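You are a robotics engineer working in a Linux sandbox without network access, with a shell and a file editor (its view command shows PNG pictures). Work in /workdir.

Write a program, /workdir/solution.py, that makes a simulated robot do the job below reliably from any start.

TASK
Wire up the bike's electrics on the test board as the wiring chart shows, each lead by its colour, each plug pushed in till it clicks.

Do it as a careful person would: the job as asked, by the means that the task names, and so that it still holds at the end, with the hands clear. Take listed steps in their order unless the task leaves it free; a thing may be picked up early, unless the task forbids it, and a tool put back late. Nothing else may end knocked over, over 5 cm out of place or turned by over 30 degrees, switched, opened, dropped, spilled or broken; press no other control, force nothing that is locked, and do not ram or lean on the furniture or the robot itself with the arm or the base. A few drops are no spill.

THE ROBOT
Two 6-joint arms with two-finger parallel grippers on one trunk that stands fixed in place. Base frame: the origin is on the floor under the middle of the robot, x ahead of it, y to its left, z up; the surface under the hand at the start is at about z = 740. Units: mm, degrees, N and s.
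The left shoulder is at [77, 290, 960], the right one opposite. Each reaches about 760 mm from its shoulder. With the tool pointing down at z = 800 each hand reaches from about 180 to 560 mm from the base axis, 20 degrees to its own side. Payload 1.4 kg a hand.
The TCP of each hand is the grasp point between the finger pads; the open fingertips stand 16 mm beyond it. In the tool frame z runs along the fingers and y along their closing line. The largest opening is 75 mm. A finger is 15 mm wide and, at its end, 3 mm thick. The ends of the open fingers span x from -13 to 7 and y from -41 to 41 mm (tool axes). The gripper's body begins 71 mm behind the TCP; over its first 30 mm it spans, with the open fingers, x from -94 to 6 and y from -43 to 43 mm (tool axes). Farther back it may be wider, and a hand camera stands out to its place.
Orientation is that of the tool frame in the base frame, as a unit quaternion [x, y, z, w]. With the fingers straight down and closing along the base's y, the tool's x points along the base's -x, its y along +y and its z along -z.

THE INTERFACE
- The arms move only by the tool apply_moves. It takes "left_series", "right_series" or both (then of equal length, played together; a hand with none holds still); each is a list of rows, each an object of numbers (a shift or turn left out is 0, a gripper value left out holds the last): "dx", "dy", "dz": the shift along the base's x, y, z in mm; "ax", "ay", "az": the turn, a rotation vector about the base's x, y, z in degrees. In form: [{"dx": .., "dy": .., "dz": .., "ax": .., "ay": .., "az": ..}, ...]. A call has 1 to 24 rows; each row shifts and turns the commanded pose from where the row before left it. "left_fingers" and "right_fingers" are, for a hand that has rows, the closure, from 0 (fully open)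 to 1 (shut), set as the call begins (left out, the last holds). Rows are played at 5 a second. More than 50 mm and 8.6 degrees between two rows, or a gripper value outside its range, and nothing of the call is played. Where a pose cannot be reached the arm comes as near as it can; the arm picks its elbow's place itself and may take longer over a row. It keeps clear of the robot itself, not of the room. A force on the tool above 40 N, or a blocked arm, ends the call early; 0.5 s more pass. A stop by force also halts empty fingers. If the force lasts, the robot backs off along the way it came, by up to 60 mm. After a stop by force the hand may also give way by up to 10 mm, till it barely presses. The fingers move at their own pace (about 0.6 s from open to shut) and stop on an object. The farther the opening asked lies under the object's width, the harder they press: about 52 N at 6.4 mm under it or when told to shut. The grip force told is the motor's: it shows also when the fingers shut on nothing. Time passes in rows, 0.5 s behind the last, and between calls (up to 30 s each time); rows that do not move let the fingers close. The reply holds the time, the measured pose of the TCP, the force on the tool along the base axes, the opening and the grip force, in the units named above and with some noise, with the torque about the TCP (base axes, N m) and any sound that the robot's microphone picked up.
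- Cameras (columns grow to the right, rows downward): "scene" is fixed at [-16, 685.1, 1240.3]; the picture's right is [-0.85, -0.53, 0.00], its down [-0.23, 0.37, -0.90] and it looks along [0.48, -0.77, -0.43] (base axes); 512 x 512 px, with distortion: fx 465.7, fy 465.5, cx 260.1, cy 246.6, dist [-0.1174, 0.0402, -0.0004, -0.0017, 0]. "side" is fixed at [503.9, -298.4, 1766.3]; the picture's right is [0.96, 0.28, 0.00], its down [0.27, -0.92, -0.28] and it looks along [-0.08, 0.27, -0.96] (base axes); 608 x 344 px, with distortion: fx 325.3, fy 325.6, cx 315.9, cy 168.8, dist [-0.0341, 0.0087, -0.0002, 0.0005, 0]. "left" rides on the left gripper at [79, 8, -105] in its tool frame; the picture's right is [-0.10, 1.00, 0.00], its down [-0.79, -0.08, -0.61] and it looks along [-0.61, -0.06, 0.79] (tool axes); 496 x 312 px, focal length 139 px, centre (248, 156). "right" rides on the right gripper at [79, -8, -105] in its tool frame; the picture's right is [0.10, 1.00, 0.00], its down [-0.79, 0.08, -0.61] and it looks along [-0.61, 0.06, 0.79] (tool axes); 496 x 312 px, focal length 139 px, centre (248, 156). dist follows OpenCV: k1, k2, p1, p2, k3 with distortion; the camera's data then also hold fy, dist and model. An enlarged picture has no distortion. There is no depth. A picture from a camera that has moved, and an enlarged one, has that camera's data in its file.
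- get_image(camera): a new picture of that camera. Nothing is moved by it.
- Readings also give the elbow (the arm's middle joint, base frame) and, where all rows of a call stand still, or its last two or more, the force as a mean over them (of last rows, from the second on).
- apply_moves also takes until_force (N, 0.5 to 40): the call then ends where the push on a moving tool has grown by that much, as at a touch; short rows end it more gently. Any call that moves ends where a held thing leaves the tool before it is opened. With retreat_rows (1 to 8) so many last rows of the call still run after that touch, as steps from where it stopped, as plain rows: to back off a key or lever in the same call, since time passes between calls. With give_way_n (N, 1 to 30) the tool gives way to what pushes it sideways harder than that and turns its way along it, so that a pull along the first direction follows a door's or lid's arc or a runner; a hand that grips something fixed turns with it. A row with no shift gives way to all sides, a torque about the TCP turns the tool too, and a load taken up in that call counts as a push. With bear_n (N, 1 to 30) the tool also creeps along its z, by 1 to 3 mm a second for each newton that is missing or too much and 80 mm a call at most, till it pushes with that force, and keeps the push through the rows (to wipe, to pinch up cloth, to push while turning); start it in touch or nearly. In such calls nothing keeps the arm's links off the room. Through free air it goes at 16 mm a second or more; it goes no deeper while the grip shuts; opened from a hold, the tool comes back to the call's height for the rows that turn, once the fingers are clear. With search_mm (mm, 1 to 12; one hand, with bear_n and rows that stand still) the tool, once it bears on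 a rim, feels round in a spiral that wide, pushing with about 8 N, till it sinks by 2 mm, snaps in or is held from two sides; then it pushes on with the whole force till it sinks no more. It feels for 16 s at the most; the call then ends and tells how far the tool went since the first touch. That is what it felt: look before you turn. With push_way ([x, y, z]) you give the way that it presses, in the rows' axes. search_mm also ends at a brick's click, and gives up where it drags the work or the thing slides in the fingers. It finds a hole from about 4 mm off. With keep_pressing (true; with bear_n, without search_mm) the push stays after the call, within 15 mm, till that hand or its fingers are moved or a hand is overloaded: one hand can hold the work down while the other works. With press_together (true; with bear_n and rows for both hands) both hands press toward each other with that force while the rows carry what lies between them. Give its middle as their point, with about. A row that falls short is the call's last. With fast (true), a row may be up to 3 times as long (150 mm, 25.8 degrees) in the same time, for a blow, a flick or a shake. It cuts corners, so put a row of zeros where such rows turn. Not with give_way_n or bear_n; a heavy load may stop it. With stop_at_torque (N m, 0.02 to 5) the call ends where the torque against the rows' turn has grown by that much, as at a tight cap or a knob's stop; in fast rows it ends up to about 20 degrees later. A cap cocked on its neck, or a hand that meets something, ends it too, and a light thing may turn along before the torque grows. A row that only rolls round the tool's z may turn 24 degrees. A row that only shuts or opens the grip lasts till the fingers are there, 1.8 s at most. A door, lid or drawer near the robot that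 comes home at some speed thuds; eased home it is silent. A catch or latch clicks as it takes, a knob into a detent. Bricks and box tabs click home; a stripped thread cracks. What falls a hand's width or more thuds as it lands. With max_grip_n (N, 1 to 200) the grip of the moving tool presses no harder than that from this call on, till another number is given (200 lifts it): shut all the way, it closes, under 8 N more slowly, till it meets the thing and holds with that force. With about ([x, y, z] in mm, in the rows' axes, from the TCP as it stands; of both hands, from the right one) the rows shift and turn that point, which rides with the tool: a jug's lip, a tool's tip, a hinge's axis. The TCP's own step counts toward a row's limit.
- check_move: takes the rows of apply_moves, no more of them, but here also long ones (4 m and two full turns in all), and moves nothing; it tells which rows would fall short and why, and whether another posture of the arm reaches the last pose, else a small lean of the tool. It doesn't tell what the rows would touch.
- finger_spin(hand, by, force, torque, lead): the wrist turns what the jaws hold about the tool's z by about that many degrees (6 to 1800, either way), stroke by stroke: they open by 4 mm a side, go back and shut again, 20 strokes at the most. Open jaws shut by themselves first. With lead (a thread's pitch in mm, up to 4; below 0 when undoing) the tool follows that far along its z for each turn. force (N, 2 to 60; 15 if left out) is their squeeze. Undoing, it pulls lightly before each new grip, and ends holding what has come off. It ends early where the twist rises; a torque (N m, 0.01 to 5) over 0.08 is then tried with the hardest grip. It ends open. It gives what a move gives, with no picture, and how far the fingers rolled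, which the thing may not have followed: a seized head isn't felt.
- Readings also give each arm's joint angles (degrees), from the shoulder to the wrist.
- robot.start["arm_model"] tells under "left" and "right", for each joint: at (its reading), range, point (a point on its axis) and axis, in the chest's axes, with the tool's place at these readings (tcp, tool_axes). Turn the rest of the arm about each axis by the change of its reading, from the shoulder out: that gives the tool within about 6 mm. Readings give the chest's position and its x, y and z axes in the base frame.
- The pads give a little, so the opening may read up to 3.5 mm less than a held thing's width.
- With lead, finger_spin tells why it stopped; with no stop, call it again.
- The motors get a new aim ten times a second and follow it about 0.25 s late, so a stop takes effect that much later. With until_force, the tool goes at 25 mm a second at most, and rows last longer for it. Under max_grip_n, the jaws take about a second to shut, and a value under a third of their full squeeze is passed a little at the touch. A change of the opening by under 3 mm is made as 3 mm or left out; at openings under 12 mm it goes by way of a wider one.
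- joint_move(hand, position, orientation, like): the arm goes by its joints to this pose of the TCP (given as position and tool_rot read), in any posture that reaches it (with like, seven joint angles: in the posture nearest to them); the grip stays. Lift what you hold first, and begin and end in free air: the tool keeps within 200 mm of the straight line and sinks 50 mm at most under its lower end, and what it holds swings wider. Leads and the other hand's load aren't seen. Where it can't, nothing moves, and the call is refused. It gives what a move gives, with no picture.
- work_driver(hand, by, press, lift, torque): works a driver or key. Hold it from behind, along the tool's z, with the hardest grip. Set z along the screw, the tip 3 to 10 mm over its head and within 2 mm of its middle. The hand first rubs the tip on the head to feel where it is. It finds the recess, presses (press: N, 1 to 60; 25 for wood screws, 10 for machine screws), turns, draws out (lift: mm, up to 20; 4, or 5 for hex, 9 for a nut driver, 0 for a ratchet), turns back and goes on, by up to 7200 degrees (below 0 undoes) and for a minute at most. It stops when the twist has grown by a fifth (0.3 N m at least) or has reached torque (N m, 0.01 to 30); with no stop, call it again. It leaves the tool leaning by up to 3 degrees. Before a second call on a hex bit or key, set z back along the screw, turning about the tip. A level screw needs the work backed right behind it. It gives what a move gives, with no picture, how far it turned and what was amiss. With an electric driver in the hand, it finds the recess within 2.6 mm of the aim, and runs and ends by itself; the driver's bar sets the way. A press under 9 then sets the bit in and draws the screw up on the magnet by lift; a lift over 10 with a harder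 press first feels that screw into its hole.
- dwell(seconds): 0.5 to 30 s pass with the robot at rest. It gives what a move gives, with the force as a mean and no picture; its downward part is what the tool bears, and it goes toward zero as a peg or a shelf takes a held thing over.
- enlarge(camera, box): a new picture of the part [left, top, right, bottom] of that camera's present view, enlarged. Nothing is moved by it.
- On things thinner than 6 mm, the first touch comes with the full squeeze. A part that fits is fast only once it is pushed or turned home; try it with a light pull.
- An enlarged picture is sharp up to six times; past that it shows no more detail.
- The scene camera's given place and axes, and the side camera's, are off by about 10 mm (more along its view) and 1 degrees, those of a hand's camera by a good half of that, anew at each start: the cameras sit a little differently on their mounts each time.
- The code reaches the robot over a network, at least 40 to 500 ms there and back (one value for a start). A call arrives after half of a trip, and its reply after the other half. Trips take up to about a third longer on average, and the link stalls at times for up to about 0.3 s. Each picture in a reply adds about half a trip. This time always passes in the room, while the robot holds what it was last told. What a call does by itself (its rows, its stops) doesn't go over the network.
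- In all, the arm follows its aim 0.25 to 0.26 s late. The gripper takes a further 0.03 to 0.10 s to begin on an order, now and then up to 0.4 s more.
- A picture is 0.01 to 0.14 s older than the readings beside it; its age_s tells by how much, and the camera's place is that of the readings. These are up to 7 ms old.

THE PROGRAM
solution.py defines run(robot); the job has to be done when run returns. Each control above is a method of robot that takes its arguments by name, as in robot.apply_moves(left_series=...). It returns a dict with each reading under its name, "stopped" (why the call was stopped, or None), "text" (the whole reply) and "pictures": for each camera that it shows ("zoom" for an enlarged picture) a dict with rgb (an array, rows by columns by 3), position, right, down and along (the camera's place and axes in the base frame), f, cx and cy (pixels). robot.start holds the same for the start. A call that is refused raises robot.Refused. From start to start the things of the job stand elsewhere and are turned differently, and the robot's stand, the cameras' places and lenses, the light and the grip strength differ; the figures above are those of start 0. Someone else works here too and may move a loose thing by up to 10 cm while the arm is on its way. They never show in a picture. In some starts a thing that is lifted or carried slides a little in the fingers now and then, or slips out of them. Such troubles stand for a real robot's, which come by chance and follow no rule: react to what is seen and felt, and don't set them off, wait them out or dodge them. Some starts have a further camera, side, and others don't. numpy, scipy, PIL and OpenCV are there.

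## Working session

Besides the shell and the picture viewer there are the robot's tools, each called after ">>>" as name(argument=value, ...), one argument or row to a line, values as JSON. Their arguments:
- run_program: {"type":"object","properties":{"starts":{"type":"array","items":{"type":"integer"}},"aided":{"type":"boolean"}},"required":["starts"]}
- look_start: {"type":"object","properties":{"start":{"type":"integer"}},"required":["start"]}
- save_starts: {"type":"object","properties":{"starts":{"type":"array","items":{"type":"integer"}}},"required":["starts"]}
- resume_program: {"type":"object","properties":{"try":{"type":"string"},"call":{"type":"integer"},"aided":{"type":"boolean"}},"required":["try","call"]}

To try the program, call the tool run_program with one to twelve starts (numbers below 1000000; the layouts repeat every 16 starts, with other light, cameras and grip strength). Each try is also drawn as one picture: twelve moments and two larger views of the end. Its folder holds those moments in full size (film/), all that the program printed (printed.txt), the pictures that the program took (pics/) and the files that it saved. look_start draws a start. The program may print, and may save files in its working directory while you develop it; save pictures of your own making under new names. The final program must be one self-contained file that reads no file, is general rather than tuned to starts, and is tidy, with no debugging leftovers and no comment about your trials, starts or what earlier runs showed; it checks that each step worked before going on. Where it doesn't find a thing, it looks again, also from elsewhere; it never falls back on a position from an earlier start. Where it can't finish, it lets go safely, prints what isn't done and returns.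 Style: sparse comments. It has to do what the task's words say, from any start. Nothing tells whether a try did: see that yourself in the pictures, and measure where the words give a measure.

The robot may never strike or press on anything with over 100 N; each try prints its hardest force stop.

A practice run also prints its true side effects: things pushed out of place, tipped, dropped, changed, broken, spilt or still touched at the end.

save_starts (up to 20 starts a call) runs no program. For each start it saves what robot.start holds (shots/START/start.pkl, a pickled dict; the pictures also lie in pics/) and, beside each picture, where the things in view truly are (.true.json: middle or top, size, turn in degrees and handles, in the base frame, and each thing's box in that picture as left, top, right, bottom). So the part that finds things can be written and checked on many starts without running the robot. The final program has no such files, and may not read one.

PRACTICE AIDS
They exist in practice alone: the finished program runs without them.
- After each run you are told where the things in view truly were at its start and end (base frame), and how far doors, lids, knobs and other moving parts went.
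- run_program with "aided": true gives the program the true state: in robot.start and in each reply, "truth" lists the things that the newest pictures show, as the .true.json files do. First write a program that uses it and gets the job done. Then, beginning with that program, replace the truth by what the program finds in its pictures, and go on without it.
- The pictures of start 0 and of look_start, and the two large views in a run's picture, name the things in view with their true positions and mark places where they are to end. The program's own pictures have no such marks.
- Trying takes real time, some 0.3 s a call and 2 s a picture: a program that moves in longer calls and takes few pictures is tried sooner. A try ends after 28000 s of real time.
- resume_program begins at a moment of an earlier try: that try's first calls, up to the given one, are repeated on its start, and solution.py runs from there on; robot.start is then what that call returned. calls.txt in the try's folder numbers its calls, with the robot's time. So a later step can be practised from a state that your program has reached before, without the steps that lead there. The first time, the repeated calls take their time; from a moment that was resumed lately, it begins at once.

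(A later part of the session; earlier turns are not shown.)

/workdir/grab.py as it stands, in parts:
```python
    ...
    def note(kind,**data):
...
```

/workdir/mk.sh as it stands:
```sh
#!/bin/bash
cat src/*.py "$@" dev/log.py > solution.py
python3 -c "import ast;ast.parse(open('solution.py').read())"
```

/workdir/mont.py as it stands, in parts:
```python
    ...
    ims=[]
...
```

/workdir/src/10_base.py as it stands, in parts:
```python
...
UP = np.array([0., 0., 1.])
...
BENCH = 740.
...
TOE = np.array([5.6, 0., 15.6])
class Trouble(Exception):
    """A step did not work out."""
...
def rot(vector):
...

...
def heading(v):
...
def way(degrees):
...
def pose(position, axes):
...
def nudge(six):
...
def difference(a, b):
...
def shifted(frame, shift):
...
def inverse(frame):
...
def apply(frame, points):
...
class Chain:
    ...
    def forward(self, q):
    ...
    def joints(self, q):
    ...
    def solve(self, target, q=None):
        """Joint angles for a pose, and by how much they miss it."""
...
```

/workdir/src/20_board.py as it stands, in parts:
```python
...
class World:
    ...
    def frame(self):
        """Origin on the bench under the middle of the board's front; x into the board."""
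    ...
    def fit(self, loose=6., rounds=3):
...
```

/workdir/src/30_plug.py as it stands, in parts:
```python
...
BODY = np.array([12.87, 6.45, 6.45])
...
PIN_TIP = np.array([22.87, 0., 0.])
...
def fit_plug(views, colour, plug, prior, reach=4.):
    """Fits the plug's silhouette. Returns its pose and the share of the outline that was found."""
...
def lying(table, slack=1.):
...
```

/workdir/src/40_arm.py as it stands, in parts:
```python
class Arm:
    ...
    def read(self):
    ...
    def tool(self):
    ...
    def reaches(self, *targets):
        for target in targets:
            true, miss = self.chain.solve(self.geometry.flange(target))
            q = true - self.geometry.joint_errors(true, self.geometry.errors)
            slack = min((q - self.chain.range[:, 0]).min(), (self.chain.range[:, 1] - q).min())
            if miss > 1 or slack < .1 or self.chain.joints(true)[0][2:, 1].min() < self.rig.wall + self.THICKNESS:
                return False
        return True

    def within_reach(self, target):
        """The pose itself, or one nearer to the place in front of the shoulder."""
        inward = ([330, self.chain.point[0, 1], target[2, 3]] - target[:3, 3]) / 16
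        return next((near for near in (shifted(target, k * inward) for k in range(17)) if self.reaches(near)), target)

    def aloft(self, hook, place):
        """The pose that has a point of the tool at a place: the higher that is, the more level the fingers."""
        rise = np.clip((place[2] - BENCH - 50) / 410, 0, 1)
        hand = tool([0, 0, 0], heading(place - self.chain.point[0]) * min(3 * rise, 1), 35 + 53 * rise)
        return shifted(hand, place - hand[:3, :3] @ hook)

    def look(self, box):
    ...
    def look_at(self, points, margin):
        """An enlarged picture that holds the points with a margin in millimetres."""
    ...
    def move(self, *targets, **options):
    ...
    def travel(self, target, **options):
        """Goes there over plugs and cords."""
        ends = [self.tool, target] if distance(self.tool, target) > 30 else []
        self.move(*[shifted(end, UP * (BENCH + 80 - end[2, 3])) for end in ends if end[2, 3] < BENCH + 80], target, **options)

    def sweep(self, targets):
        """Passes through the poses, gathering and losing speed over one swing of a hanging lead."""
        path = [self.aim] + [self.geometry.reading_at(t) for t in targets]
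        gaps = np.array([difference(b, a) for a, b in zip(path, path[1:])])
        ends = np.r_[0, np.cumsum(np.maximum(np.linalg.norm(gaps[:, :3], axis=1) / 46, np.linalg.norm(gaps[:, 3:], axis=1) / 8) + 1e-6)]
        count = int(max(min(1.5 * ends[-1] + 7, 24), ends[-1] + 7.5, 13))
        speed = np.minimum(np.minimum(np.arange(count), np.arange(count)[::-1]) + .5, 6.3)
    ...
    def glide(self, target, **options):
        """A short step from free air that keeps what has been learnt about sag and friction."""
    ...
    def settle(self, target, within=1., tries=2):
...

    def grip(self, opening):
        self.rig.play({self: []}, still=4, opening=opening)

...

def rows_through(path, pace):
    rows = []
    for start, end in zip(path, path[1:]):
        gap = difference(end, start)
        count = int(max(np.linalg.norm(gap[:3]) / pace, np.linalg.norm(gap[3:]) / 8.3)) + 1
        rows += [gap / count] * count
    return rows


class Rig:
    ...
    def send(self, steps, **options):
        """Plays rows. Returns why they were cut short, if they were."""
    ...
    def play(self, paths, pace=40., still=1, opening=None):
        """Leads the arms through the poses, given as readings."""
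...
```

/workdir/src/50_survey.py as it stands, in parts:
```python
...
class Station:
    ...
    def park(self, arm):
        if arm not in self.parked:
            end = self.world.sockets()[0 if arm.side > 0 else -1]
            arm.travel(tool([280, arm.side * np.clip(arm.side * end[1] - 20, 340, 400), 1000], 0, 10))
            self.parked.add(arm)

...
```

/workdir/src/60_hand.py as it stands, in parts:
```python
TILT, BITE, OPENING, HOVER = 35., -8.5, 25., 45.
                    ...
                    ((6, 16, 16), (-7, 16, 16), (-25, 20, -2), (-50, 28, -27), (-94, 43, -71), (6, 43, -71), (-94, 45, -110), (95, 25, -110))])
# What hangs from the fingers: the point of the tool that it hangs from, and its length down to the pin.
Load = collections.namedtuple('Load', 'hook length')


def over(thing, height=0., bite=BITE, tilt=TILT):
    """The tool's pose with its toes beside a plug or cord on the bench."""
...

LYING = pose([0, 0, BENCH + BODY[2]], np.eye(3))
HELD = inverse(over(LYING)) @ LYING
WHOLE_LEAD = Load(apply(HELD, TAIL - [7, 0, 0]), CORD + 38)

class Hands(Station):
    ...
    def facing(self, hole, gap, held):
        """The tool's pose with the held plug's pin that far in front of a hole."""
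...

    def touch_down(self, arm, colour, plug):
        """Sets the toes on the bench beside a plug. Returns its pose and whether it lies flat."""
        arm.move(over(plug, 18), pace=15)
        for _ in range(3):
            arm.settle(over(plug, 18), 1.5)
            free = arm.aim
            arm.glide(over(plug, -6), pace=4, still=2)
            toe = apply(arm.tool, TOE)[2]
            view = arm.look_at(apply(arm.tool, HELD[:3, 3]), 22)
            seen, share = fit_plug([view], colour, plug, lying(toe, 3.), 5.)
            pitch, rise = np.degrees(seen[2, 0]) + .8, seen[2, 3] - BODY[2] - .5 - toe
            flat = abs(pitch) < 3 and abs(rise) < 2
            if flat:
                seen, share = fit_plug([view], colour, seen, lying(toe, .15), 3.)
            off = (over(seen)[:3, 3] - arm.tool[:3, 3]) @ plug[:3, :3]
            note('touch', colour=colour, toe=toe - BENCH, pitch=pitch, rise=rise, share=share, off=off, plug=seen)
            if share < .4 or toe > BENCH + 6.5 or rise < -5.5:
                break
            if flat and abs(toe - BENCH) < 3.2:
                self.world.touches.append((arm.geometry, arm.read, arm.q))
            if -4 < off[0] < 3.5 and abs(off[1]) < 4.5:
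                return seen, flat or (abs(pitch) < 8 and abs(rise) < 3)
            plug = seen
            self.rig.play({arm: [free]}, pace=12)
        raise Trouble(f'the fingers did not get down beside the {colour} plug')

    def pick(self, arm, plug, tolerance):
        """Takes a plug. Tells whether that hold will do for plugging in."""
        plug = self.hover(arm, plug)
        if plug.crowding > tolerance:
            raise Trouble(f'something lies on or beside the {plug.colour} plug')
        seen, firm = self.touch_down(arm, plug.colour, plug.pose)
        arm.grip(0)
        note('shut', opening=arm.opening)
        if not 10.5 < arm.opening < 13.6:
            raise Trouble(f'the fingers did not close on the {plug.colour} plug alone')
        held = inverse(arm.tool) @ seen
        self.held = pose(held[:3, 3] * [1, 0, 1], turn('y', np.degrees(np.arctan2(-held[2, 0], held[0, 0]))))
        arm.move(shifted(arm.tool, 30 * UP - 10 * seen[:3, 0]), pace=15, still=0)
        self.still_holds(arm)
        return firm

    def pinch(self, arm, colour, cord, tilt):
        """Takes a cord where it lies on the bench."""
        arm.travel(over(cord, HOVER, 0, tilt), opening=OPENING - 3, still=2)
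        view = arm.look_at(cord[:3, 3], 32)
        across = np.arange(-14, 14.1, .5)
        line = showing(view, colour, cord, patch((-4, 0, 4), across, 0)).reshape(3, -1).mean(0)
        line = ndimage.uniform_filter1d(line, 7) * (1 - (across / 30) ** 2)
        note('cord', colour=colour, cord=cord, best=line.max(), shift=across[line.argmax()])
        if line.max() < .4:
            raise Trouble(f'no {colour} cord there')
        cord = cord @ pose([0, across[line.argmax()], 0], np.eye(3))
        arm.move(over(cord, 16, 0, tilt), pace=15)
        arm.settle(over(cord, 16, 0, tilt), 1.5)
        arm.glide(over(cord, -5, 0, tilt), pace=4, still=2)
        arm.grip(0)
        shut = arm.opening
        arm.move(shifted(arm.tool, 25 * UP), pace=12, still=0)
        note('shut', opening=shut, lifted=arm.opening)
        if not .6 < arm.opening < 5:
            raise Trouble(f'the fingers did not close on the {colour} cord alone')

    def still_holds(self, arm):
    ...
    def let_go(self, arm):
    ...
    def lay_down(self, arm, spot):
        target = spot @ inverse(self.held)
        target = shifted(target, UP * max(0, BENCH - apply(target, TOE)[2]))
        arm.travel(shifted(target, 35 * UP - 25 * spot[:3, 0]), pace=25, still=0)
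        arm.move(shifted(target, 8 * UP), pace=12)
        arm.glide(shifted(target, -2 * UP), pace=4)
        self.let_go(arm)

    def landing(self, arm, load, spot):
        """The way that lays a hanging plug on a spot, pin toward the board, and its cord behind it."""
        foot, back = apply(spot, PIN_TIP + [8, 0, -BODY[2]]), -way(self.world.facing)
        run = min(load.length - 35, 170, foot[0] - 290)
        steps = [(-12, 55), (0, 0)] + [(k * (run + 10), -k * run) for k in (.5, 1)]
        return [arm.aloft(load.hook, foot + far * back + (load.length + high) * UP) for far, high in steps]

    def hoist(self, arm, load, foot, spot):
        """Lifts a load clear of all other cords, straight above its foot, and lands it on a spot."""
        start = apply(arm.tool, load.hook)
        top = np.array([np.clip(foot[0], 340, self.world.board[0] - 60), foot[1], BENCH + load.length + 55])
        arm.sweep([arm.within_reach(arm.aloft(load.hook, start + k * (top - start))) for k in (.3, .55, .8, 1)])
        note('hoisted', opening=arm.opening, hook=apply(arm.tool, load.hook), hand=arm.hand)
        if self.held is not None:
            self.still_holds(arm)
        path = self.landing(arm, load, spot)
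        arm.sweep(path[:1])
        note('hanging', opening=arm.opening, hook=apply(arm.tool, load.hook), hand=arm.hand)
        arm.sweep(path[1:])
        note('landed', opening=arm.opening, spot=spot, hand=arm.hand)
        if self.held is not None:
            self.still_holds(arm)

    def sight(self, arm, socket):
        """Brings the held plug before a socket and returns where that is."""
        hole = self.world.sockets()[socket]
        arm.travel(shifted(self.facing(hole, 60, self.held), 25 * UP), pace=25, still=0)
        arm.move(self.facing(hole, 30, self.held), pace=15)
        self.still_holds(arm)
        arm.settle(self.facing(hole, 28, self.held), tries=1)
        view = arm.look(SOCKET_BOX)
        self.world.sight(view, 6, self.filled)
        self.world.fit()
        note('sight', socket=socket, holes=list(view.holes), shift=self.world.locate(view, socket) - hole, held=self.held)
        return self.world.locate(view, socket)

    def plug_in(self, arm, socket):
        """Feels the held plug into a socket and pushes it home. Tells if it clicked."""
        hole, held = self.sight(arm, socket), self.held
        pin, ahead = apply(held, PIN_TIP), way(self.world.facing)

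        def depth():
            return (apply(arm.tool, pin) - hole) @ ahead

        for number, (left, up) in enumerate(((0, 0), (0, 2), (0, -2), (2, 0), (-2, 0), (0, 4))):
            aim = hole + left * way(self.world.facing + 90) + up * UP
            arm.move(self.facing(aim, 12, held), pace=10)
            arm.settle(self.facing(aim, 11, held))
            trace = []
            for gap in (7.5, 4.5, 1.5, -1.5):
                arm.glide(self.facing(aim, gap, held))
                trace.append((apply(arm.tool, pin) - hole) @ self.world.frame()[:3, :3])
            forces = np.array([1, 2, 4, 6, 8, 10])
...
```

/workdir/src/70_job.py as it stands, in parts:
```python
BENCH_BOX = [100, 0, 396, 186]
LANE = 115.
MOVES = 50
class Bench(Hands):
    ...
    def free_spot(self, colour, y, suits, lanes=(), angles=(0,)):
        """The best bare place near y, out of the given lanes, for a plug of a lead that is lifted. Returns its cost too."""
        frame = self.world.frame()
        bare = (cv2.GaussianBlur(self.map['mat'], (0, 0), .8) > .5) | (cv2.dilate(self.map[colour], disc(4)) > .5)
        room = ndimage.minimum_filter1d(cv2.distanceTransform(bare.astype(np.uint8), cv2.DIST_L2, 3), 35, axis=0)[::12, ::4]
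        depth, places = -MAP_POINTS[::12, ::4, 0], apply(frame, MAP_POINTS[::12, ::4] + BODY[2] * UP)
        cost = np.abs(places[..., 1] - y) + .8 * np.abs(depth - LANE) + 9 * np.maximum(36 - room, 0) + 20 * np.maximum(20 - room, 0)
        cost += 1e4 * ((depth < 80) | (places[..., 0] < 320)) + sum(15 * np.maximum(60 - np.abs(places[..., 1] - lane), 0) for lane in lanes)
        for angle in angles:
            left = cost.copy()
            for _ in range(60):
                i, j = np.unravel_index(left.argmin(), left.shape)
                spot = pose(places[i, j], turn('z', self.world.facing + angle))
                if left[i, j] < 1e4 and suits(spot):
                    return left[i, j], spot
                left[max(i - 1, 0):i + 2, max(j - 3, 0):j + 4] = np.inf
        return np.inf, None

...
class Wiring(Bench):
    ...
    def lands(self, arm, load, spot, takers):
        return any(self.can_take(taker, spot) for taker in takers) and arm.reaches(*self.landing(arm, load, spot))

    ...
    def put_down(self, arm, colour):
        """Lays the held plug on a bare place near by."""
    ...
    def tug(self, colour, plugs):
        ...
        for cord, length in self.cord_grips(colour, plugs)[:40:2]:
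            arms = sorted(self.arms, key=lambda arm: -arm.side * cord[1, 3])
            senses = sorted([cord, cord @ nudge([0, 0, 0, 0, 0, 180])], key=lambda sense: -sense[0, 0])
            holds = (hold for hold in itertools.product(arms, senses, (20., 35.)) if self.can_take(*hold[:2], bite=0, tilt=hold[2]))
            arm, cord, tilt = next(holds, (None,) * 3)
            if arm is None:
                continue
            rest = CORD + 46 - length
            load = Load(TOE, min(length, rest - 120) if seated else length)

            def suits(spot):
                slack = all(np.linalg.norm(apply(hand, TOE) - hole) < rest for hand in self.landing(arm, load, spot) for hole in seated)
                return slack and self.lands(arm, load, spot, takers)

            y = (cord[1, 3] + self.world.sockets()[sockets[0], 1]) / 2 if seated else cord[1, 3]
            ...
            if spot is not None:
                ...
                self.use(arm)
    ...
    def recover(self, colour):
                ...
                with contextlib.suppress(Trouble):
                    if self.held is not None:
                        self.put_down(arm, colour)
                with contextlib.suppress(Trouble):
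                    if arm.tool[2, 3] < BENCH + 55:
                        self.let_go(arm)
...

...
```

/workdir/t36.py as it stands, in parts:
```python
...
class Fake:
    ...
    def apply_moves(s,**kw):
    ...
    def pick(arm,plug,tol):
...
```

```bash
cd /workdir && cat > t50.py <<'EOF'
import pickle,glob,numpy as np
for d in sorted(glob.glob('runs/017_start*')):
    L=pickle.load(open(d+'/log.pkl','rb')); n=0; tilt=None
    for e in L[1:]:
        if e[0]!='note': n+=1; last=e[2]; continue
        if e[1]=='tug': tilt=e[2]['tilt']; hand=e[2]['hand']; col=e[2]['colour']
        if e[1]=='shut' and 'lifted' in e[2]: print(d[5:],n,hand,col,tilt,e[2],last[hand+'_gripper_force'])
    print('   toes',[round(e[2]['toe'],1) for e in L if e[0]=='note' and e[1]=='touch'])
EOF
python3 t50.py; cat aims.py; cat lib.py | head -60
```

```text
017_start1 86 right green 20.0 {'opening': 1.8, 'lifted': 1.8} 51.1
017_start1 198 right green 20.0 {'opening': 1.4, 'lifted': 1.4} 51.3
   toes [np.float64(1.3), np.float64(1.5), np.float64(-0.4), np.float64(0.3), np.float64(-0.1)]
017_start11 80 right red 20.0 {'opening': 0.6, 'lifted': 0.6} 49.5
017_start11 118 left yellow 20.0 {'opening': 0.8, 'lifted': 0.8} 49.1
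   toes [np.float64(-1.2), np.float64(-0.9), np.float64(2.3), np.float64(1.8), np.float64(1.5), np.float64(0.7)]
017_start2 76 right blue 20.0 {'opening': 2.0, 'lifted': 2.0} 50.7
017_start2 115 left green 20.0 {'opening': 1.2, 'lifted': 1.0} 51.8
017_start2 151 right green 20.0 {'opening': 1.8, 'lifted': 1.8} 51.5
   toes [np.float64(-0.0), np.float64(1.4), np.float64(0.8), np.float64(0.6), np.float64(3.1), np.float64(-0.5)]
017_start4 80 right yellow 20.0 {'opening': 1.9, 'lifted': 1.9} 52.2
017_start4 92 right yellow 20.0 {'opening': 1.9, 'lifted': 1.9} 51.7
017_start4 103 right yellow 20.0 {'opening': 2.2, 'lifted': 2.2} 51.7
017_start4 115 right yellow 20.0 {'opening': 1.4, 'lifted': 1.2} 52.1
017_start4 129 right yellow 20.0 {'opening': 1.9, 'lifted': 1.9} 52.1
017_start4 187 left purple 20.0 {'opening': 0.0, 'lifted': 0.0} 44.3
   toes [np.float64(1.4), np.float64(0.1), np.float64(-0.0), np.float64(0.5)]
017_start5 78 right blue 20.0 {'opening': 1.8, 'lifted': 1.8} 59.4
017_start5 180 right blue 20.0 {'opening': 0.3, 'lifted': 0.0} 42.6
   toes [np.float64(-0.3), np.float64(-0.3), np.float64(0.3)]
   toes [np.float64(2.7), np.float64(3.2), np.float64(1.8), np.float64(2.1), np.float64(1.5), np.float64(1.9), np.float64(1.1), np.float64(1.1)]
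017_start8 77 left red 20.0 {'opening': 1.8, 'lifted': 1.8} 59.4
017_start8 119 left yellow 20.0 {'opening': 0.0, 'lifted': 0.0} 46.3
017_start8 154 left yellow 20.0 {'opening': 0.0, 'lifted': 0.0} 44.3
   toes [np.float64(0.4), np.float64(0.5), np.float64(-0.4), np.float64(0.1), np.float64(-0.5), np.float64(0.7)]
017_start9 76 right blue 20.0 {'opening': 1.5, 'lifted': 1.5} 57.9
017_start9 117 right green 20.0 {'opening': 0.0, 'lifted': 0.0} 45.2
   toes [np.float64(0.5), np.float64(-0.1), np.float64(0.6), np.float64(0.4), np.float64(0.5), np.float64(0.7)]
"""python3 aims.py RUN a b: commanded vs measured"""
import sys
from lib import *
np.set_printoptions(precision=1)
R=Replay('runs/'+sys.argv[1]); aim={h:read_pose(R.start,h) for h in HANDS}
a,b=int(sys.argv[2]),int(sys.argv[3])
for n,(nm,kw,r) in enumerate(R.calls[:b],1):
    if 'refused' in r: continue
    for h in HANDS:
        if h+'_series' not in kw: continue
        for row in kw[h+'_series']: aim[h]=displaced(aim[h],np.array([row[k] for k in('dx','dy','dz','ax','ay','az')]))
        rd=read_pose(r,h)
        ex=[l[:150] for l in r['text'].split('\n') if not l.startswith(('left','right','chest','t:','truth'))]
        if n>=a: print(n,h[0],len(kw[h+'_series']),rd[:3,3],'yaw %.0f'%(heading(rd[:3,1])-90),'aim-read',difference(aim[h],rd),'F',np.array(r[h+'_force']).round(0),r[h+'_grip_width'],np.array(r[h+'_joint angles']).round(0) if '-q' in sys.argv else '',' '.join(ex))
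        if r.get('stopped'): aim[h]=rd
import glob as _g
exec(''.join(open(f).read() for f in sorted(_g.glob('/workdir/src/*.py'))))
import pickle,json
from mont import mont
np.set_printoptions(precision=2,suppress=True,linewidth=220)
def load_survey(s):
    L=pickle.load(open(f'/workdir/surv/{s}.pkl','rb')); st=L[0][2]
    G={h:Geometry(st,h) for h in HANDS}; V=[]
    for k,h,r in L[1:]:
        if k=='move': last=r
        else:
            v=View(list(r['pictures'].values())[0],G[h],last); v.tag=k; v.h=h; V.append(v)
    return G,V
def calib_survey(s):
    G,V=load_survey(s); W=World([G[h] for h in HANDS]); ok=[]
    for v in V:
        if v.tag=='chart':
            v.tips=find_tips(v)
            if v.tips is not None: W.views.append(v)
    for h in HANDS:
        B=[v for v in V if v.tag=='board' and v.h==h]; ok.append(match_row(B)); W.views+=B
    W.fit()
    for v in V:
        if v.tag in('cal','tips','top'):
            v.update(); W.sight(v); W.fit()
    for v in V: v.update()
    return W,V,ok
def up(v): return np.ascontiguousarray(v[::-1,::-1,::-1])
def quick_survey(s):
    G,V=load_survey(s); W=World([G[h] for h in HANDS]); W.board,E=pickle.load(open(f'/workdir/surv/cal{s}.pkl','rb'))
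    for g,e in zip(W.geometries,E): g.errors=e
    for v in V: v.update()
    for h in HANDS:
        wh=[]
        for v in V:
            if v.h==h and v.tag=='board':
                for side in(9,-9):
                    p=v.project(W.sockets()+[0,side,0]); wh+=list(sample(v.rgb,p[inside(p,5)]))
        G[h].white=np.median(wh,0)
    return W,V
def truth(s):
    T={}
    for c in('scene','side','left','right'):
        for t in json.load(open(f'/workdir/shots/{s}/pics/000_{c}.true.json'))['things']:
            if 'plug' in t['name']: T[(t['name'].split()[0],*t['centre'])]=t['yaw']+90
    return T
def draw_plug(im,v,plug,k=1,col=(0,255,255)):
    pts,n,r=outline(v,plug); px,off=rim_distance(v,plug,pts,n,r)
    for p in px+n*off[:,None]: cv2.circle(im,tuple((p*k).astype(int)),0 if k<3 else 1,col,-1)
    a,b=v.project(apply(plug,[[12.5,0,0],[22.5,0,0]]))*k; cv2.line(im,tuple(a.astype(int)),tuple(b.astype(int)),(255,0,255),1)
class Replay:
    """feeds the logged replies back"""
    class Refused(Exception): pass
    class End(BaseException): pass
    def __init__(s,d,stop=None):
        s.d=d; s.log=pickle.load(open(d+'/log.pkl','rb')); s.calls=[e for e in s.log[1:] if e[0]!='note']
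        s.files=[f for f in sorted(_g.glob(d+'/pics/*.png'),key=lambda f:int(f.split('/')[-1].split('_')[0])) if '/000_' not in f]; s.k=0; s.n=0; s.stop=stop
        s.start=s.log[0][2]
        for c,p in s.start['pictures'].items(): p['rgb']=cv2.imread(f'{d}/pics/000_{c}.png')[...,::-1].copy()
    def __getattr__(s,name):
```

```bash
cd /workdir && python3 aims.py 017_start8 113 119; python3 aims.py 017_start4 182 187; python3 aims.py 017_start9 112 117; cat > solution.py <<'EOF'
def run(robot):
    h = 'left' if robot.start['left_position'][2] < robot.start['right_position'][2] else 'right'
    box = [198, 100, 298, 163]
    robot.enlarge(camera=h, box=box)
    r = robot.apply_moves(**{h + '_series': [{}] * 6, h + '_fingers': 1.}, max_grip_n=18)
    print(r[h + '_grip_width'], r[h + '_gripper_force'])
    robot.enlarge(camera=h, box=box)
    r = robot.apply_moves(**{h + '_series': [{'dz': 12}] * 3})
    print(r[h + '_grip_width'], r[h + '_gripper_force'])
    robot.enlarge(camera=h, box=box)
EOF
```

```text
113 l 6 [318.  266.5 800.1] yaw 3 aim-read [-25.1   1.1 -24.1   1.5   2.5   5.2] F [1. 0. 2.] 21.7  
115 l 3 [315.8 267.2 770.9] yaw 3 aim-read [-22.6   1.4 -23.9   1.4   2.2   5. ] F [0. 0. 1.] 21.7  
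116 l 2 [317.  269.1 770.4] yaw 3 aim-read [-22.4   0.9 -22.9   1.3   2.2   4.7] F [1. 0. 1.] 21.7  
117 l 7 [317.9 269.5 755.2] yaw 3 aim-read [-22.8   0.  -27.6   1.3   2.    4.8] F [-3.  0. 10.] 21.7  
118 l 4 [319.3 268.5 755.3] yaw 3 aim-read [-24.2   1.  -27.7   1.4   2.5   4.8] F [-2. -0.  9.] 0.0  
119 l 3 [314.6 269.2 775.1] yaw 3 aim-read [-19.6  -0.7 -19.3   1.6   1.7   5.1] F [ 3.  0. -3.] 0.0  
183 l 3 [300.4  84.3 778.5] yaw 34 aim-read [ 0.5 -0.7 -2.5  0.2 -0.2  0.1] F [0. 2. 0.] 21.8  
184 l 2 [300.1  84.3 775. ] yaw 34 aim-read [ 1.3 -1.5 -1.5  0.1 -0.1  0.2] F [ 2. -0.  2.] 21.8  
185 l 8 [302.   82.  760.3] yaw 34 aim-read [ 0.4 -0.2 -6.9  0.   0.1  0.2] F [-1.  2.  5.] 21.8  
186 l 4 [300.3  85.  759.9] yaw 34 aim-read [ 2.1 -3.2 -6.5 -0.6 -0.1 -0. ] F [-1.  2.  5.] 0.0  
187 l 3 [298.8  87.5 782.6] yaw 34 aim-read [ 1.2 -2.2  2.4 -0.4 -0.3 -0.1] F [ 0.  0. -1.] 0.0  
113 r 3 [354.5 -33.  776.2] yaw -25 aim-read [-2.  -0.4 -2.3 -0.8 -0.2 -0.2] F [-0.  0.  1.] 22.0  
114 r 2 [352.9 -33.9 773.2] yaw -26 aim-read [-2.5  0.1 -1.5 -0.6 -0.1  0.1] F [1. 1. 0.] 22.0  
115 r 8 [352.6 -33.9 758.7] yaw -25 aim-read [-2.6  0.6 -7.3 -0.4 -0.1 -0.2] F [2. 1. 5.] 22.4  
116 r 4 [352.1 -35.5 758.5] yaw -25 aim-read [-2.1  2.2 -7.1 -0.3  0.  -0.2] F [ 0. -0.  5.] 0.0  
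117 r 3 [351.8 -37.6 779.6] yaw -25 aim-read [ 0.2  2.   3.9  0.2 -0.   0.1] F [ 3.  2. -3.] 0.0  
```

>>> resume_program(
  try="017_start8",
  call=117,
)

```text
start 8: the program ran to its end; ended at 189 s after 5 calls; force stops 0; side effects: loom yellow lead is still touched; picture: runs/030_start8/film.png
truly, at the start (base frame, mm): white lead middle [310.0, 159.0, 742.0]; white plug middle [422.0, 151.0, 746.0], turned -107.0 degrees; white plug middle [409.0, 105.0, 746.0], turned -107.0 degrees; purple lead middle [296.0, -180.0, 744.0]; purple plug middle [403.0, -220.0, 746.0], turned -124.0 degrees; purple plug middle [374.0, -259.0, 746.0], turned -121.0 degrees; orange lead middle [283.0, 389.0, 742.0]; orange plug middle [395.0, 400.0, 746.0], turned -96.0 degrees; orange plug middle [390.0, 352.0, 746.0], turned -97.0 degrees; red lead middle [270.0, -152.0, 743.0]; red plug middle [361.0, -90.0, 746.0], turned -71.0 degrees; red plug middle [386.0, -137.0, 746.0], turned -75.0 degrees; yellow lead middle [299.0, 241.0, 742.0]; yellow plug middle [404.0, 282.0, 746.0], turned -81.0 degrees; yellow plug middle [412.0, 235.0, 746.0], turned -81.0 degrees; blue lead middle [305.0, -333.0, 742.0]
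truly, at the end (base frame, mm): white lead middle [310.0, 159.0, 742.0]; white plug middle [422.0, 151.0, 746.0], turned -107.0 degrees; white plug middle [409.0, 105.0, 746.0], turned -107.0 degrees; purple lead middle [358.0, -144.0, 745.0]; purple plug middle [401.0, -237.0, 746.0], turned 36.0 degrees; purple plug middle [365.0, -255.0, 747.0], turned -6.0 degrees; orange lead middle [283.0, 389.0, 742.0]; orange plug middle [395.0, 400.0, 746.0], turned -96.0 degrees; orange plug middle [390.0, 352.0, 746.0], turned -97.0 degrees; red lead middle [383.0, -13.0, 770.0]; red plug middle [479.0, -78.0, 778.0], turned 53.0 degrees; red plug middle [479.0, 73.0, 778.0], turned -90.0 degrees; yellow lead middle [298.0, 241.0, 752.0]; yellow plug middle [398.0, 282.0, 751.0], turned -81.0 degrees; yellow plug middle [412.0, 235.0, 746.0], turned -81.0 degrees; blue lead middle [305.0, -333.0, 742.0]
1.8 34.7
1.8 34.8
```

>>> resume_program(
  try="017_start9",
  call=115,
)

```text
start 9: the program ran to its end; ended at 182 s after 5 calls; force stops 0; side effects: loom green lead is still touched; picture: runs/031_start9/film.png
truly, at the start (base frame, mm): white lead middle [342.0, 54.0, 742.0]; white plug middle [450.0, 80.0, 746.0], turned -88.0 degrees; white plug middle [454.0, 40.0, 746.0], turned -91.0 degrees; purple lead middle [377.0, -309.0, 742.0]; purple plug middle [489.0, -304.0, 746.0], turned -100.0 degrees; purple plug middle [481.0, -352.0, 746.0], turned -100.0 degrees; orange lead middle [363.0, 309.0, 742.0]; orange plug middle [476.0, 317.0, 746.0], turned -98.0 degrees; orange plug middle [469.0, 270.0, 746.0], turned -98.0 degrees; red lead middle [388.0, -187.0, 742.0]; red plug middle [500.0, -174.0, 746.0], turned -96.0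 degrees; red plug middle [495.0, -222.0, 746.0], turned -96.0 degrees; yellow lead middle [345.0, 123.0, 742.0]; yellow plug middle [450.0, 174.0, 746.0], turned -73.0 degrees; yellow plug middle [454.0, 129.0, 746.0], turned -76.0 degrees; blue lead middle [333.0, -421.0, 742.0]
truly, at the end (base frame, mm): white lead middle [342.0, 54.0, 742.0]; white plug middle [450.0, 80.0, 746.0], turned -88.0 degrees; white plug middle [454.0, 40.0, 746.0], turned -91.0 degrees; purple lead middle [377.0, -309.0, 742.0]; purple plug middle [489.0, -304.0, 746.0], turned -100.0 degrees; purple plug middle [481.0, -352.0, 746.0], turned -100.0 degrees; orange lead middle [363.0, 309.0, 742.0]; orange plug middle [476.0, 317.0, 746.0], turned -98.0 degrees; orange plug middle [469.0, 270.0, 746.0], turned -98.0 degrees; red lead middle [388.0, -187.0, 742.0]; red plug middle [500.0, -174.0, 746.0], turned -96.0 degrees; red plug middle [495.0, -222.0, 746.0], turned -96.0 degrees; yellow lead middle [345.0, 123.0, 742.0]; yellow plug middle [450.0, 174.0, 746.0], turned -73.0 degrees; yellow plug middle [454.0, 129.0, 746.0], turned -76.0 degrees; blue lead middle [434.0, -319.0, 769.0]
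0.0 45.2
0.0 45.3
```

```bash
cd /workdir && ls runs/030_start8/pics runs/031_start9/pics; python3 - <<'EOF'
import cv2,glob,numpy as np
rows=[]
for d in ('030_start8','031_start9'):
    f=[x for x in sorted(glob.glob(f'runs/{d}/pics/*.png')) if 'zoom' in x][-3:]
    rows.append(np.hstack([cv2.imread(x)[::-1,::-1] for x in f]))
cv2.imwrite('v/a.png',np.vstack(rows))
EOF
```

```text
runs/030_start8/pics:
145_zoom.json
145_zoom.png
147_zoom.json
147_zoom.png
150_zoom.json
150_zoom.png

runs/031_start9/pics:
142_zoom.json
142_zoom.png
144_zoom.json
144_zoom.png
147_zoom.json
147_zoom.png
```

View /workdir/v/a.png

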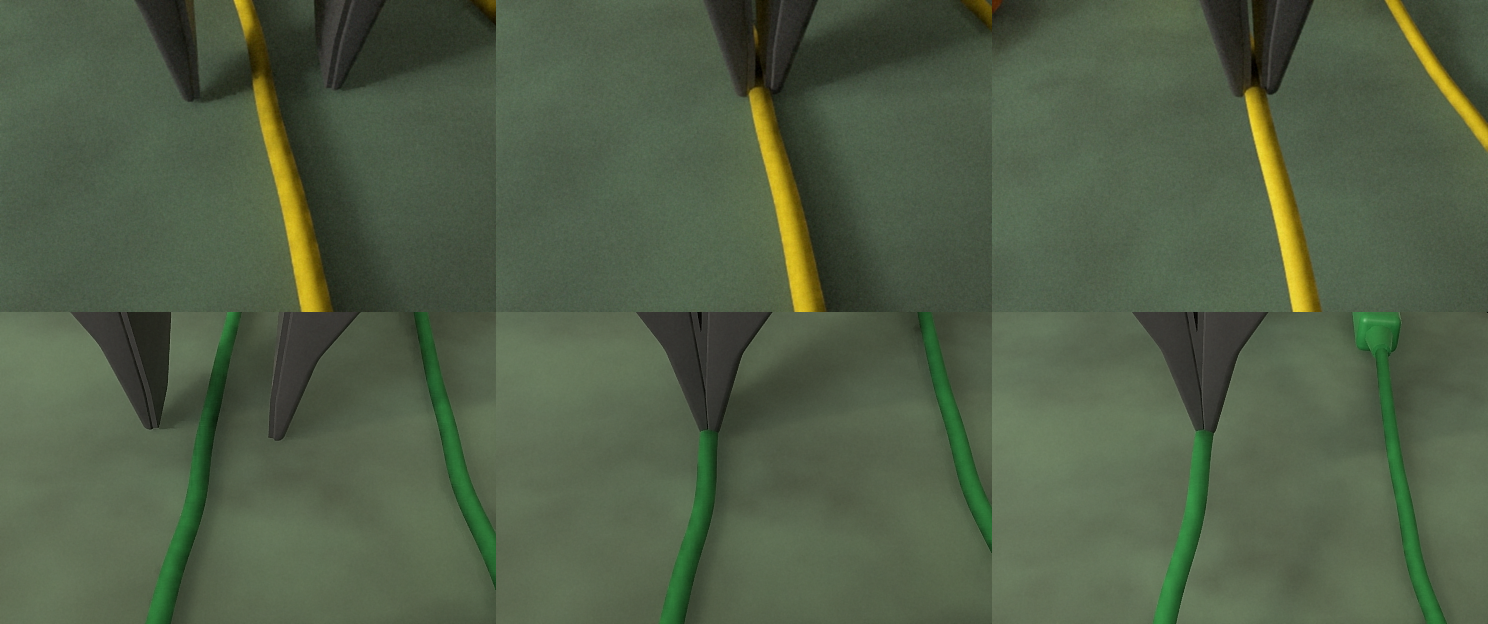

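```bash
cd /workdir && cp -r src src_017 && python3 - <<'EOF'
import re
def sub(path, old, new):
    s=open(path).read()
    assert s.count(old)==1, (path, old[:50], s.count(old))
    open(path,'w').write(s.replace(old,new))
A='src/40_arm.py'
sub(A,'''            if miss > 1 or slack < .1 or self.chain.joints(true)[0][2:, 1].min() < self.rig.wall + self.THICKNESS:
                return False
''','''            if miss > 1 or slack < .1 or self.chain.joints(true)[0][2:, 1].min() < self.rig.wall + self.THICKNESS:
                return False
            # The hand camera has to stay in front of the robot's stand.
            x, y, z = apply(self.chain.forward(q), self.geometry.mount[:3, 3])
            if x < (203 if abs(y) < 420 and z < 1010 else 165):
                return False
''')
sub(A,'inward = ([330, self','inward = ([365, self')
sub(A,'''    def aloft(self, hook, place):
        """The pose that has a point of the tool at a place: the higher that is, the more level the fingers."""
        rise = np.clip((place[2] - BENCH - 50) / 410, 0, 1)
        hand = tool([0, 0, 0], heading(place - self.chain.point[0]) * min(3 * rise, 1), 35 + 53 * rise)
        return shifted(hand, place - hand[:3, :3] @ hook)
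''','''    def aloft(self, load, place):
        """The pose that hangs a load from a place: the higher that is, the more level the fingers."""
        rise = np.clip((place[2] - BENCH - 50) / 410, 0, 1)
        hand = tool([0, 0, 0], heading(place - self.chain.point[0]) * min(3 * rise, 1), load.tilt + (88 - load.tilt) * rise)
        return shifted(hand, place - hand[:3, :3] @ load.hook)
''')
sub(A,'''if end[2, 3] < BENCH + 80], target, **options)
''','''if end[2, 3] < BENCH + 80], target, **options)
        # A stop leaves the robot with an aim that it doesn't tell; in free air that shows.
        gap = difference(self.aim, self.read)
        if np.linalg.norm(gap[:3]) > 8 or np.linalg.norm(gap[3:]) > 1.8:
            note('resync', gap=gap)
            self.aim = self.read
            self.move(target, **options)
''')
s=open(A).read()
a=s.index('    def grip(self'); b=s.index('def rows_through')
s=s[:a]+'''    def alight(self, target):
        """Comes down softly on the bench, which may stop the arm."""
        with contextlib.suppress(Trouble):
            self.glide(target, pace=4, still=2)

    def grip(self, opening):
        for _ in range(2):
            if not self.rig.send({self: [np.zeros(6)] * 4}, **{self.hand + '_fingers': 1 - opening / 75}):
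                break

    def push(self, start, point, direction, loads):
        """Presses a point of the tool along a direction, in spite of the soft wrist. Tells if it clicked.

        A load is a force, a step ahead, a step up, and a pitch and a yaw about the point.
        """
        pivot, left, path = apply(start, point), np.cross(UP, direction), []
        for force, ahead, up, pitch, yaw in loads:
            axes = rot(np.radians(pitch * left + yaw * UP))
            base = pose(pivot + axes @ (start[:3, 3] - pivot) + ahead * direction + up * UP, axes @ start[:3, :3])
            q, _ = self.chain.solve(base, self.q)
            points, axes, now = self.chain.joints(q)
            torque = np.cross(axes, apply(now, point) - points) @ direction * force / 1000
            path.append(self.chain.forward(q + torque / self.STIFFNESS) @ inverse(now) @ base)
        self.rig.send({self: rows_through([self.aim] + path, 49) + [np.zeros(6)] * (1 + (len(path) < 20))})
        return 'snap' in self.rig.heard and 'pop' not in self.rig.heard


'''+s[b:]
open(A,'w').write(s)

sub('src/50_survey.py','arm.travel(tool([280, arm','arm.travel(tool([300, arm')

H='src/60_hand.py'
sub(H,'''# What hangs from the fingers: the point of the tool that it hangs from, and its length down to the pin.
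Load = collections.namedtuple('Load', 'hook length')
''','''# What hangs from the fingers: the point of the tool that it hangs from, its length down to the pin, and the tool's tilt when low.
Load = collections.namedtuple('Load', 'hook length tilt')
''')
sub(H,'''LYING = pose(''','''def rocking(peak, first, last, yaw):
    """Loads for a firm push that rocks a plug from one pitch to another, so that it cannot stay cocked."""
    t = np.linspace(0, 1, 13)
    firm, rest = np.c_[np.full(13, peak), first + (last - first) * t, yaw * np.sin(3 * np.pi * t)], [2, 0, 0]
    force, pitch, yaw = np.r_[np.linspace(rest, firm[0], 5)[2:-1], firm, np.linspace(firm[-1], rest, 8)[1:]].T
    extra = np.maximum(force - 10, 0)
    return np.c_[force, 1 + .28 * extra, .1 * extra, pitch, yaw]


PROBE = [(force, .4 * force + min(force, 2.5), 0, -.12 * force, 0) for force in (1, 2, 4, 6, 8, 10)]
PUSHES = [rocking(24, 1, -4.5, .8), rocking(26, 3, -7, 2.5), rocking(28, -7, 3, -2.5)]
LYING = pose(''')
sub(H,'CORD + 38)','CORD + 38, TILT)')
s=open(H).read()
a=s.index('    def touch_down(self'); b=s.index('    def pick(self')
s=s[:a]+'''    def touch_down(self, arm, plug):
        """Sets the toes on the bench beside a plug. Returns its pose and whether it lies well for a grip."""
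        colour, guess = plug.colour, plug.pose
        arm.move(over(guess, 18), pace=15)
        for _ in range(3):
            arm.settle(over(guess, 18), 1.5)
            arm.alight(over(guess, -5))
            toe = apply(arm.tool, TOE)[2]
            view = arm.look_at(apply(arm.tool, HELD[:3, 3]), 22)
            seen, share = fit_plug([view], colour, guess, lying(toe, 3.), 5.)
            if share < .7:
                fits = [fit_plug([view], colour, guess @ nudge([0, 0, dip / 5, 0, dip, 0]), lying(toe, 8.), 5.) for dip in (10, 20)]
                seen, share = max(fits + [(seen, share + .05)], key=lambda fit: fit[1])
            if share < .5 and plug.score > .7:
                seen, share = shifted(guess, UP * min(toe - BENCH, 1)), .5
            pitch, rise = np.degrees(seen[2, 0]) + .8, seen[2, 3] - BODY[2] - .5 - toe
            flat = abs(pitch) < 3 and abs(rise) < 2 and share > .6
            if flat:
                seen, share = fit_plug([view], colour, seen, lying(toe, .15), 3.)
            off = (over(seen)[:3, 3] - arm.tool[:3, 3]) @ guess[:3, :3]
            note('touch', colour=colour, toe=toe - BENCH, pitch=pitch, rise=rise, share=share, off=off, plug=seen)
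            if share < .4 or toe > BENCH + 6.5 or rise < -5.5:
                break
            if flat and abs(toe - BENCH) < 3.2:
                self.world.touches.append((arm.geometry, arm.read, arm.q))
            if -4 < off[0] < 3.5 and abs(off[1]) < 4.5:
                return seen, -16 < pitch < 8 and -4.5 < rise < 5.5
            guess = seen
            self.rig.play({arm: [shifted(arm.aim, 23 * UP)]}, pace=12)
        raise Trouble(f'the fingers did not get down beside the {colour} plug')

'''+s[b:]
a=s.index('    def landing(self'); b=s.index('    def sight(self')
s=s[:a]+'''    def landing(self, arm, load, spot):
        """The way that lays a hanging plug on a spot, pin toward the board, and its cord behind it; None if there is none."""
        foot, back = apply(spot, PIN_TIP + [8, 0, -BODY[2]]), -way(self.world.facing)

        def stations(*steps):
            return [arm.aloft(load, foot + far * back + (load.length + high) * UP) for far, high in steps]

        descent = stations((-12, 55), (0, 0))
        if arm.reaches(*descent):
            for run in min(load.length - 12, 170) * np.array([1, .88, .76, .64]):
                far = run + (20 if load.length - run < 15 else 10)
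                drag = stations((.55 * far, -.45 * run), (far, -run))
                if arm.reaches(*drag[::-1]):
                    return descent + drag
        return None

    def hoist(self, arm, load, foot, spot):
        """Lifts a load clear of all other cords, straight above its foot, and lands it on a spot."""
        start, path = apply(arm.tool, load.hook), self.landing(arm, load, spot)
        if path is None:
            raise Trouble('the place for the lead is out of reach')
        top = np.array([np.clip(foot[0], 340, self.world.board[0] - 60), foot[1], BENCH + load.length + 55])
        arm.sweep([arm.within_reach(arm.aloft(load, start + k * (top - start))) for k in (.3, .55, .8, 1)])
        note('hoisted', opening=arm.opening, hook=apply(arm.tool, load.hook), hand=arm.hand)
        if self.held is not None:
            self.still_holds(arm)
        arm.sweep(path[:1])
        note('hanging', opening=arm.opening, hook=apply(arm.tool, load.hook), hand=arm.hand)
        arm.sweep(path[1:])
        note('landed', opening=arm.opening, spot=spot, hand=arm.hand)
        if self.held is not None:
            self.still_holds(arm)

'''+s[b:]
a=s.index('        for number, (left, up) in')
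s=s[:a]+'''        hits = 0
        for number, (left, up) in enumerate(((0, 0), (0, 2), (0, -2), (2, 0), (-2, 0), (0, 4))):
            aim = hole + left * way(self.world.facing + 90) + up * UP
            arm.move(self.facing(aim, 12, held), pace=10)
            arm.settle(self.facing(aim, 11, held))
            trace = []
            for gap in (7.5, 4.5, 1.5, -1.5):
                arm.glide(self.facing(aim, gap, held))
                trace.append((apply(arm.tool, pin) - hole) @ self.world.frame()[:3, :3])
            clicked = arm.push(arm.aim, pin, ahead, PROBE)
            trace.append((apply(arm.tool, pin) - hole) @ self.world.frame()[:3, :3])
            probe, start = depth(), arm.read
            entered = probe > (2.3 if number == 0 else .5)
            for loads in PUSHES:
                if entered and not clicked:
                    clicked = arm.push(start, pin, ahead, loads)
                    trace.append((apply(arm.tool, pin) - hole) @ self.world.frame()[:3, :3])
                    entered = max(probe, depth() + 1) > 4
            note('try', socket=socket, aim=(left, up), trace=trace, clicked=clicked, stopped=self.rig.reading['stopped'])
            if clicked:
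                self.filled.add(socket)
                self.let_go(arm)
                return True
            self.still_holds(arm)
            hits += entered
            if probe < -3 or hits == 2:
                break
        arm.move(self.facing(hole, 25, held), pace=10)
        return False
'''
open(H,'w').write(s)
sub(H,'''        seen, firm = self.touch_down(arm, plug.colour, plug.pose)
        arm.grip(0)
''','''        seen, firm = self.touch_down(arm, plug)
        height = arm.tool[2, 3]
        arm.grip(0)
        firm &= arm.tool[2, 3] < height + 3
''')
sub(H,'''        arm.glide(over(cord, -5, 0, tilt), pace=4, still=2)
        arm.grip(0)
        shut = arm.opening
        arm.move(shifted(arm.tool, 25 * UP), pace=12, still=0)
        note('shut', opening=shut, lifted=arm.opening)
        if not .6 < arm.opening < 5:
            raise Trouble(f'the fingers did not close on the {colour} cord alone')
''','''        arm.alight(over(cord, -5, 0, tilt))
        arm.grip(0)
        note('shut', opening=arm.opening)
        if arm.opening > 5:
            raise Trouble(f'the fingers did not close on the {colour} cord alone')
        arm.move(shifted(arm.tool, 25 * UP), pace=12, still=0)
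''')
sub(H,'arm.glide(shifted(target, -2 * UP), pace=4)','arm.alight(shifted(target, -2 * UP))')

J='src/70_job.py'
sub(J,'LANE = 115.','LANE = 100.')
sub(J,'((depth < 80) | (places[..., 0] < 320))','((depth < 78) | (places[..., 0] < 365))')
sub(J,'and arm.reaches(*self.landing(arm, load, spot))','and self.landing(arm, load, spot) is not None')
sub(J,'''            load = Load(TOE, min(length, rest - 120) if seated else length)

            def suits(spot):
                slack = all(np.linalg.norm(apply(hand, TOE) - hole) < rest for hand in self.landing(arm, load, spot) for hole in seated)
                return slack and self.lands(arm, load, spot, takers)
''','''            load = Load(TOE, min(length, rest - 120) if seated else length, 10.)

            def suits(spot):
                return self.lands(arm, load, spot, takers) and all(
                    np.linalg.norm(apply(hand, TOE) - hole) < rest for hole in seated for hand in self.landing(arm, load, spot))
''')
sub(J,'''                    if self.held is not None:
                        self.put_down(arm, colour)
''','''                    if self.held is not None:
                        self.still_holds(arm)
                        self.put_down(arm, colour)
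''')
EOF
grep -n "aloft" src/*.py; cat t36.py; cat dev/e1.py
```

```text
src/40_arm.py:48:    def aloft(self, load, place):
src/60_hand.py:174:            return [arm.aloft(load, foot + far * back + (load.length + high) * UP) for far, high in steps]
src/60_hand.py:191:        arm.sweep([arm.within_reach(arm.aloft(load, start + k * (top - start))) for k in (.3, .55, .8, 1)])
import lib,sys,time
from lib import *
lib.FORCE_TUG=lambda j,c: False
class Fake:
    class Refused(Exception): pass
    def __init__(s,st):
        s.start=st; s.r=dict(st); s.ch={h:Chain(st,h) for h in HANDS}; s.p={h:read_pose(st,h) for h in HANDS}; s.rows=0; s.calls=0; s.minwall=1e9
    def apply_moves(s,**kw):
        r={k:v for k,v in s.r.items() if 'out of' not in k}; r['stopped']=None; s.calls+=1
        for h in HANDS:
            rows=kw.get(h+'_series')
            if not rows: continue
            assert len(rows)<=24; s.rows+=len(rows)
            q=np.radians(r[h+'_joint angles'])[Chain.JOINTS]
            for row in rows:
                st=np.array([row[k] for k in('dx','dy','dz','ax','ay','az')]); assert np.linalg.norm(st[:3])<50 and np.linalg.norm(st[3:])<8.6
                s.p[h]=displaced(s.p[h],st); q,m=s.ch[h].solve(s.p[h],q)
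                s.minwall=min(s.minwall,s.ch[h].joints(q)[0][2:,1].min())
                if m>2: r[h+' hand out of reach']=1; print('   OUT',h,s.p[h][:3,3].round(),np.degrees(q).round()); s.p[h]=s.ch[h].forward(q); break
            r[h+'_position']=s.p[h][:3,3]; r[h+'_tool_rot']=Rotation.from_matrix(s.p[h][:3,:3]).as_quat(); r[h+'_joint angles']=np.insert(np.degrees(q),2,0)
            if h+'_fingers' in kw: r[h+'_grip_width']=max(75*(1-kw[h+'_fingers']),12)
        s.r=r; return r
out=[]
def nt(kind,**d):
    if kind=='plan': out.append(f"{d['colour'][0]}{d['hand'][0].upper()}{d['socket']}:{d['cost']:.0f}")
    if kind=='trouble': out.append('['+d['text']+']')
    if kind=='tug': out.append('tug%d'%d['length'])
lib.note=nt
for s in map(int,sys.argv[1:]):
    W,V=pickle.load(open(f'surv/w{s}.pkl','rb')); st=pickle.load(open(f'surv/{s}.pkl','rb'))[0][2]
    F=Fake(st); J=Wiring(F); J.world=W; out.clear(); t0=time.time()
    for a,g in zip(J.arms,W.geometries): a.geometry=g
    J.rig.wall=W.sockets()[-1,1]-85
    chart='white purple purple orange white red orange yellow red blue yellow green blue green'.split()
    J.survey=lambda: chart; J.chart=chart
    for v in V:
        if v.tag=='top':
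            maps,seen=bench_map(v,W,2.); seen&=np.abs(MAP_POINTS[...,1]-apply(inverse(W.frame()),v.camera[:3,3])[1])<300
            for n in maps: J.map[n][seen]=maps[n][seen]
            J.loose+=[p for p in find_plugs(v,W,COLOURS) if p.score>.55 and all(distance(p.pose,o.pose)>25 for o in J.loose)]
    def scan(y,back=150.,height=190.,arm=None):
        arm=arm or J.side_arm(y); J.use(arm); y=np.clip(y,W.sockets()[-1,1]+50,W.sockets()[0,1]+20)
        arm.travel(arm.within_reach(tool([W.board[0]-back,y,BENCH+height],0,5)),opening=75); J.looked=arm.tool[1,3]
        J.loose=[p._replace(score=.9) for p in J.loose]
    J.scan=scan
    def pick(arm,plug,tol):
        arm.travel(over(plug.pose,HOVER)); arm.move(over(plug.pose)); arm.grip(0); J.held=HELD; arm.move(shifted(arm.tool,30*UP))
        m=cv2.dilate(J.map[plug.colour],disc(4))>.5; J.map['mat'][m]=1; J.map[plug.colour][:]=0
        return True
    J.pick=pick
    def pinch(arm,colour,cord,tilt):
        arm.travel(over(cord,HOVER,0,tilt)); arm.move(over(cord,0,0,tilt)); arm.move(shifted(arm.tool,25*UP)); J.loose=[p for p in J.loose if p.colour!=colour or distance(p.pose,cord)>120]
    J.pinch=pinch
    def plug_in(arm,k):
        h=W.sockets()[k]; arm.travel(shifted(J.facing(h,60,HELD),25*UP)); arm.move(J.facing(h,-10,HELD)); J.filled.add(k); J.let_go(arm); return True
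    J.plug_in=plug_in; J.check=lambda:None
    J.work()
    print(s,' '.join(out)[:300],'open',J.open_colours(),'wall %.0f'%(F.minwall-J.rig.wall),'cpu %.0f'%(time.time()-t0))

CAP = 215
_tugged = set()
def FORCE_TUG(job, colour):
    if len(job.filled) in (1, 2) and len(job.filled) not in _tugged:
        _tugged.add(len(job.filled)); return True
def HOOK(kind, data):
    if kind in ('hanging', 'landed'):
        ROBOT.get_image(camera='scene')
```

```bash
cd /workdir && (python3 t36.py 0 1 2 3 4 5 6 7 > /tmp/a.txt 2>&1 &  python3 t36.py 8 9 10 11 12 13 14 15 > /tmp/b.txt 2>&1; wait); cat /tmp/a.txt /tmp/b.txt | cut -c1-260
```

```text
0 rR8:49 bR9:46 gR11:5 yL7:110 pL2:10 [the orange lead cannot be got at] oL3:5 wL4:5 open [] wall 76 cpu 3
1 gR13:14 rR5:24 yR7:17 pRNone:88 pL1:39 bR9:3 wL4:18 oL3:5 open [] wall 78 cpu 3
2 wL0:52 rR5:36 oL6:4 yL7:4 pL1:4 bR12:5 gR11:4 open [] wall 61 cpu 3
3 rR5:47 yLNone:61 yR10:32 pRNone:108 pL2:64 bR12:8 gR13:4 oL3:4 wL4:43 open [] wall 80 cpu 3
4 yR10:72 pR2:220 bR12:58 gR11:35 rR5:3 oL3:56 wL0:4 open [] wall 65 cpu 3
5 bR9:54 rR5:29 yL7:33 pRNone:124 pL2:31 gR11:13 oL3:44 wL0:40 open [] wall 79 cpu 3
6 gR13:48 rR5:4 oL3:64 wL0:13 bR9:4 yR10:15 pRNone:33 pL2:4 open [] wall 65 cpu 3
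7 wL4:55 rR5:14 yR7:4 pRNone:16 pL1:17 bR12:4 gR11:4 oL3:10 open [] wall 73 cpu 3
8 rR5:23 yL7:64 pL1:12 bR12:4 gR11:5 oL3:25 wL4:19 open [] wall 69 cpu 3
9 bR12:73 yR7:73 pRNone:68 pL2:28 gR13:8 rR8:41 wL0:32 oL3:4 open [] wall 66 cpu 3
10 rR5:13 yL7:33 pRNone:114 pL2:13 bR12:11 gR11:10 oL3:5 wL4:4 open [] wall 69 cpu 3
11 rR5:5 yR10:4 pR2:59 bR9:4 gR13:3 wL4:14 oL3:5 open [] wall 74 cpu 3
12 rR5:45 yR10:4 pRNone:109 pL2:4 bR9:41 gR11:5 oL3:43 wL0:4 open [] wall 78 cpu 3
13 rR5:45 yR10:5 pRNone:52 pL2:4 bR9:4 gR13:4 oL3:48 wL4:4 open [] wall 64 cpu 3
14 rR5:4 yR7:17 pRNone:118 pL1:59 bR12:6 gR13:33 wL4:51 oL3:3 open [] wall 67 cpu 3
15 rR8:140 yL7:35 pRNone:73 pL1:7 bR12:5 gR13:72 oL3:20 wL0:5 open [] wall 82 cpu 3
```

```bash
cd /workdir && ./mk.sh
```

```text
(no output)
```

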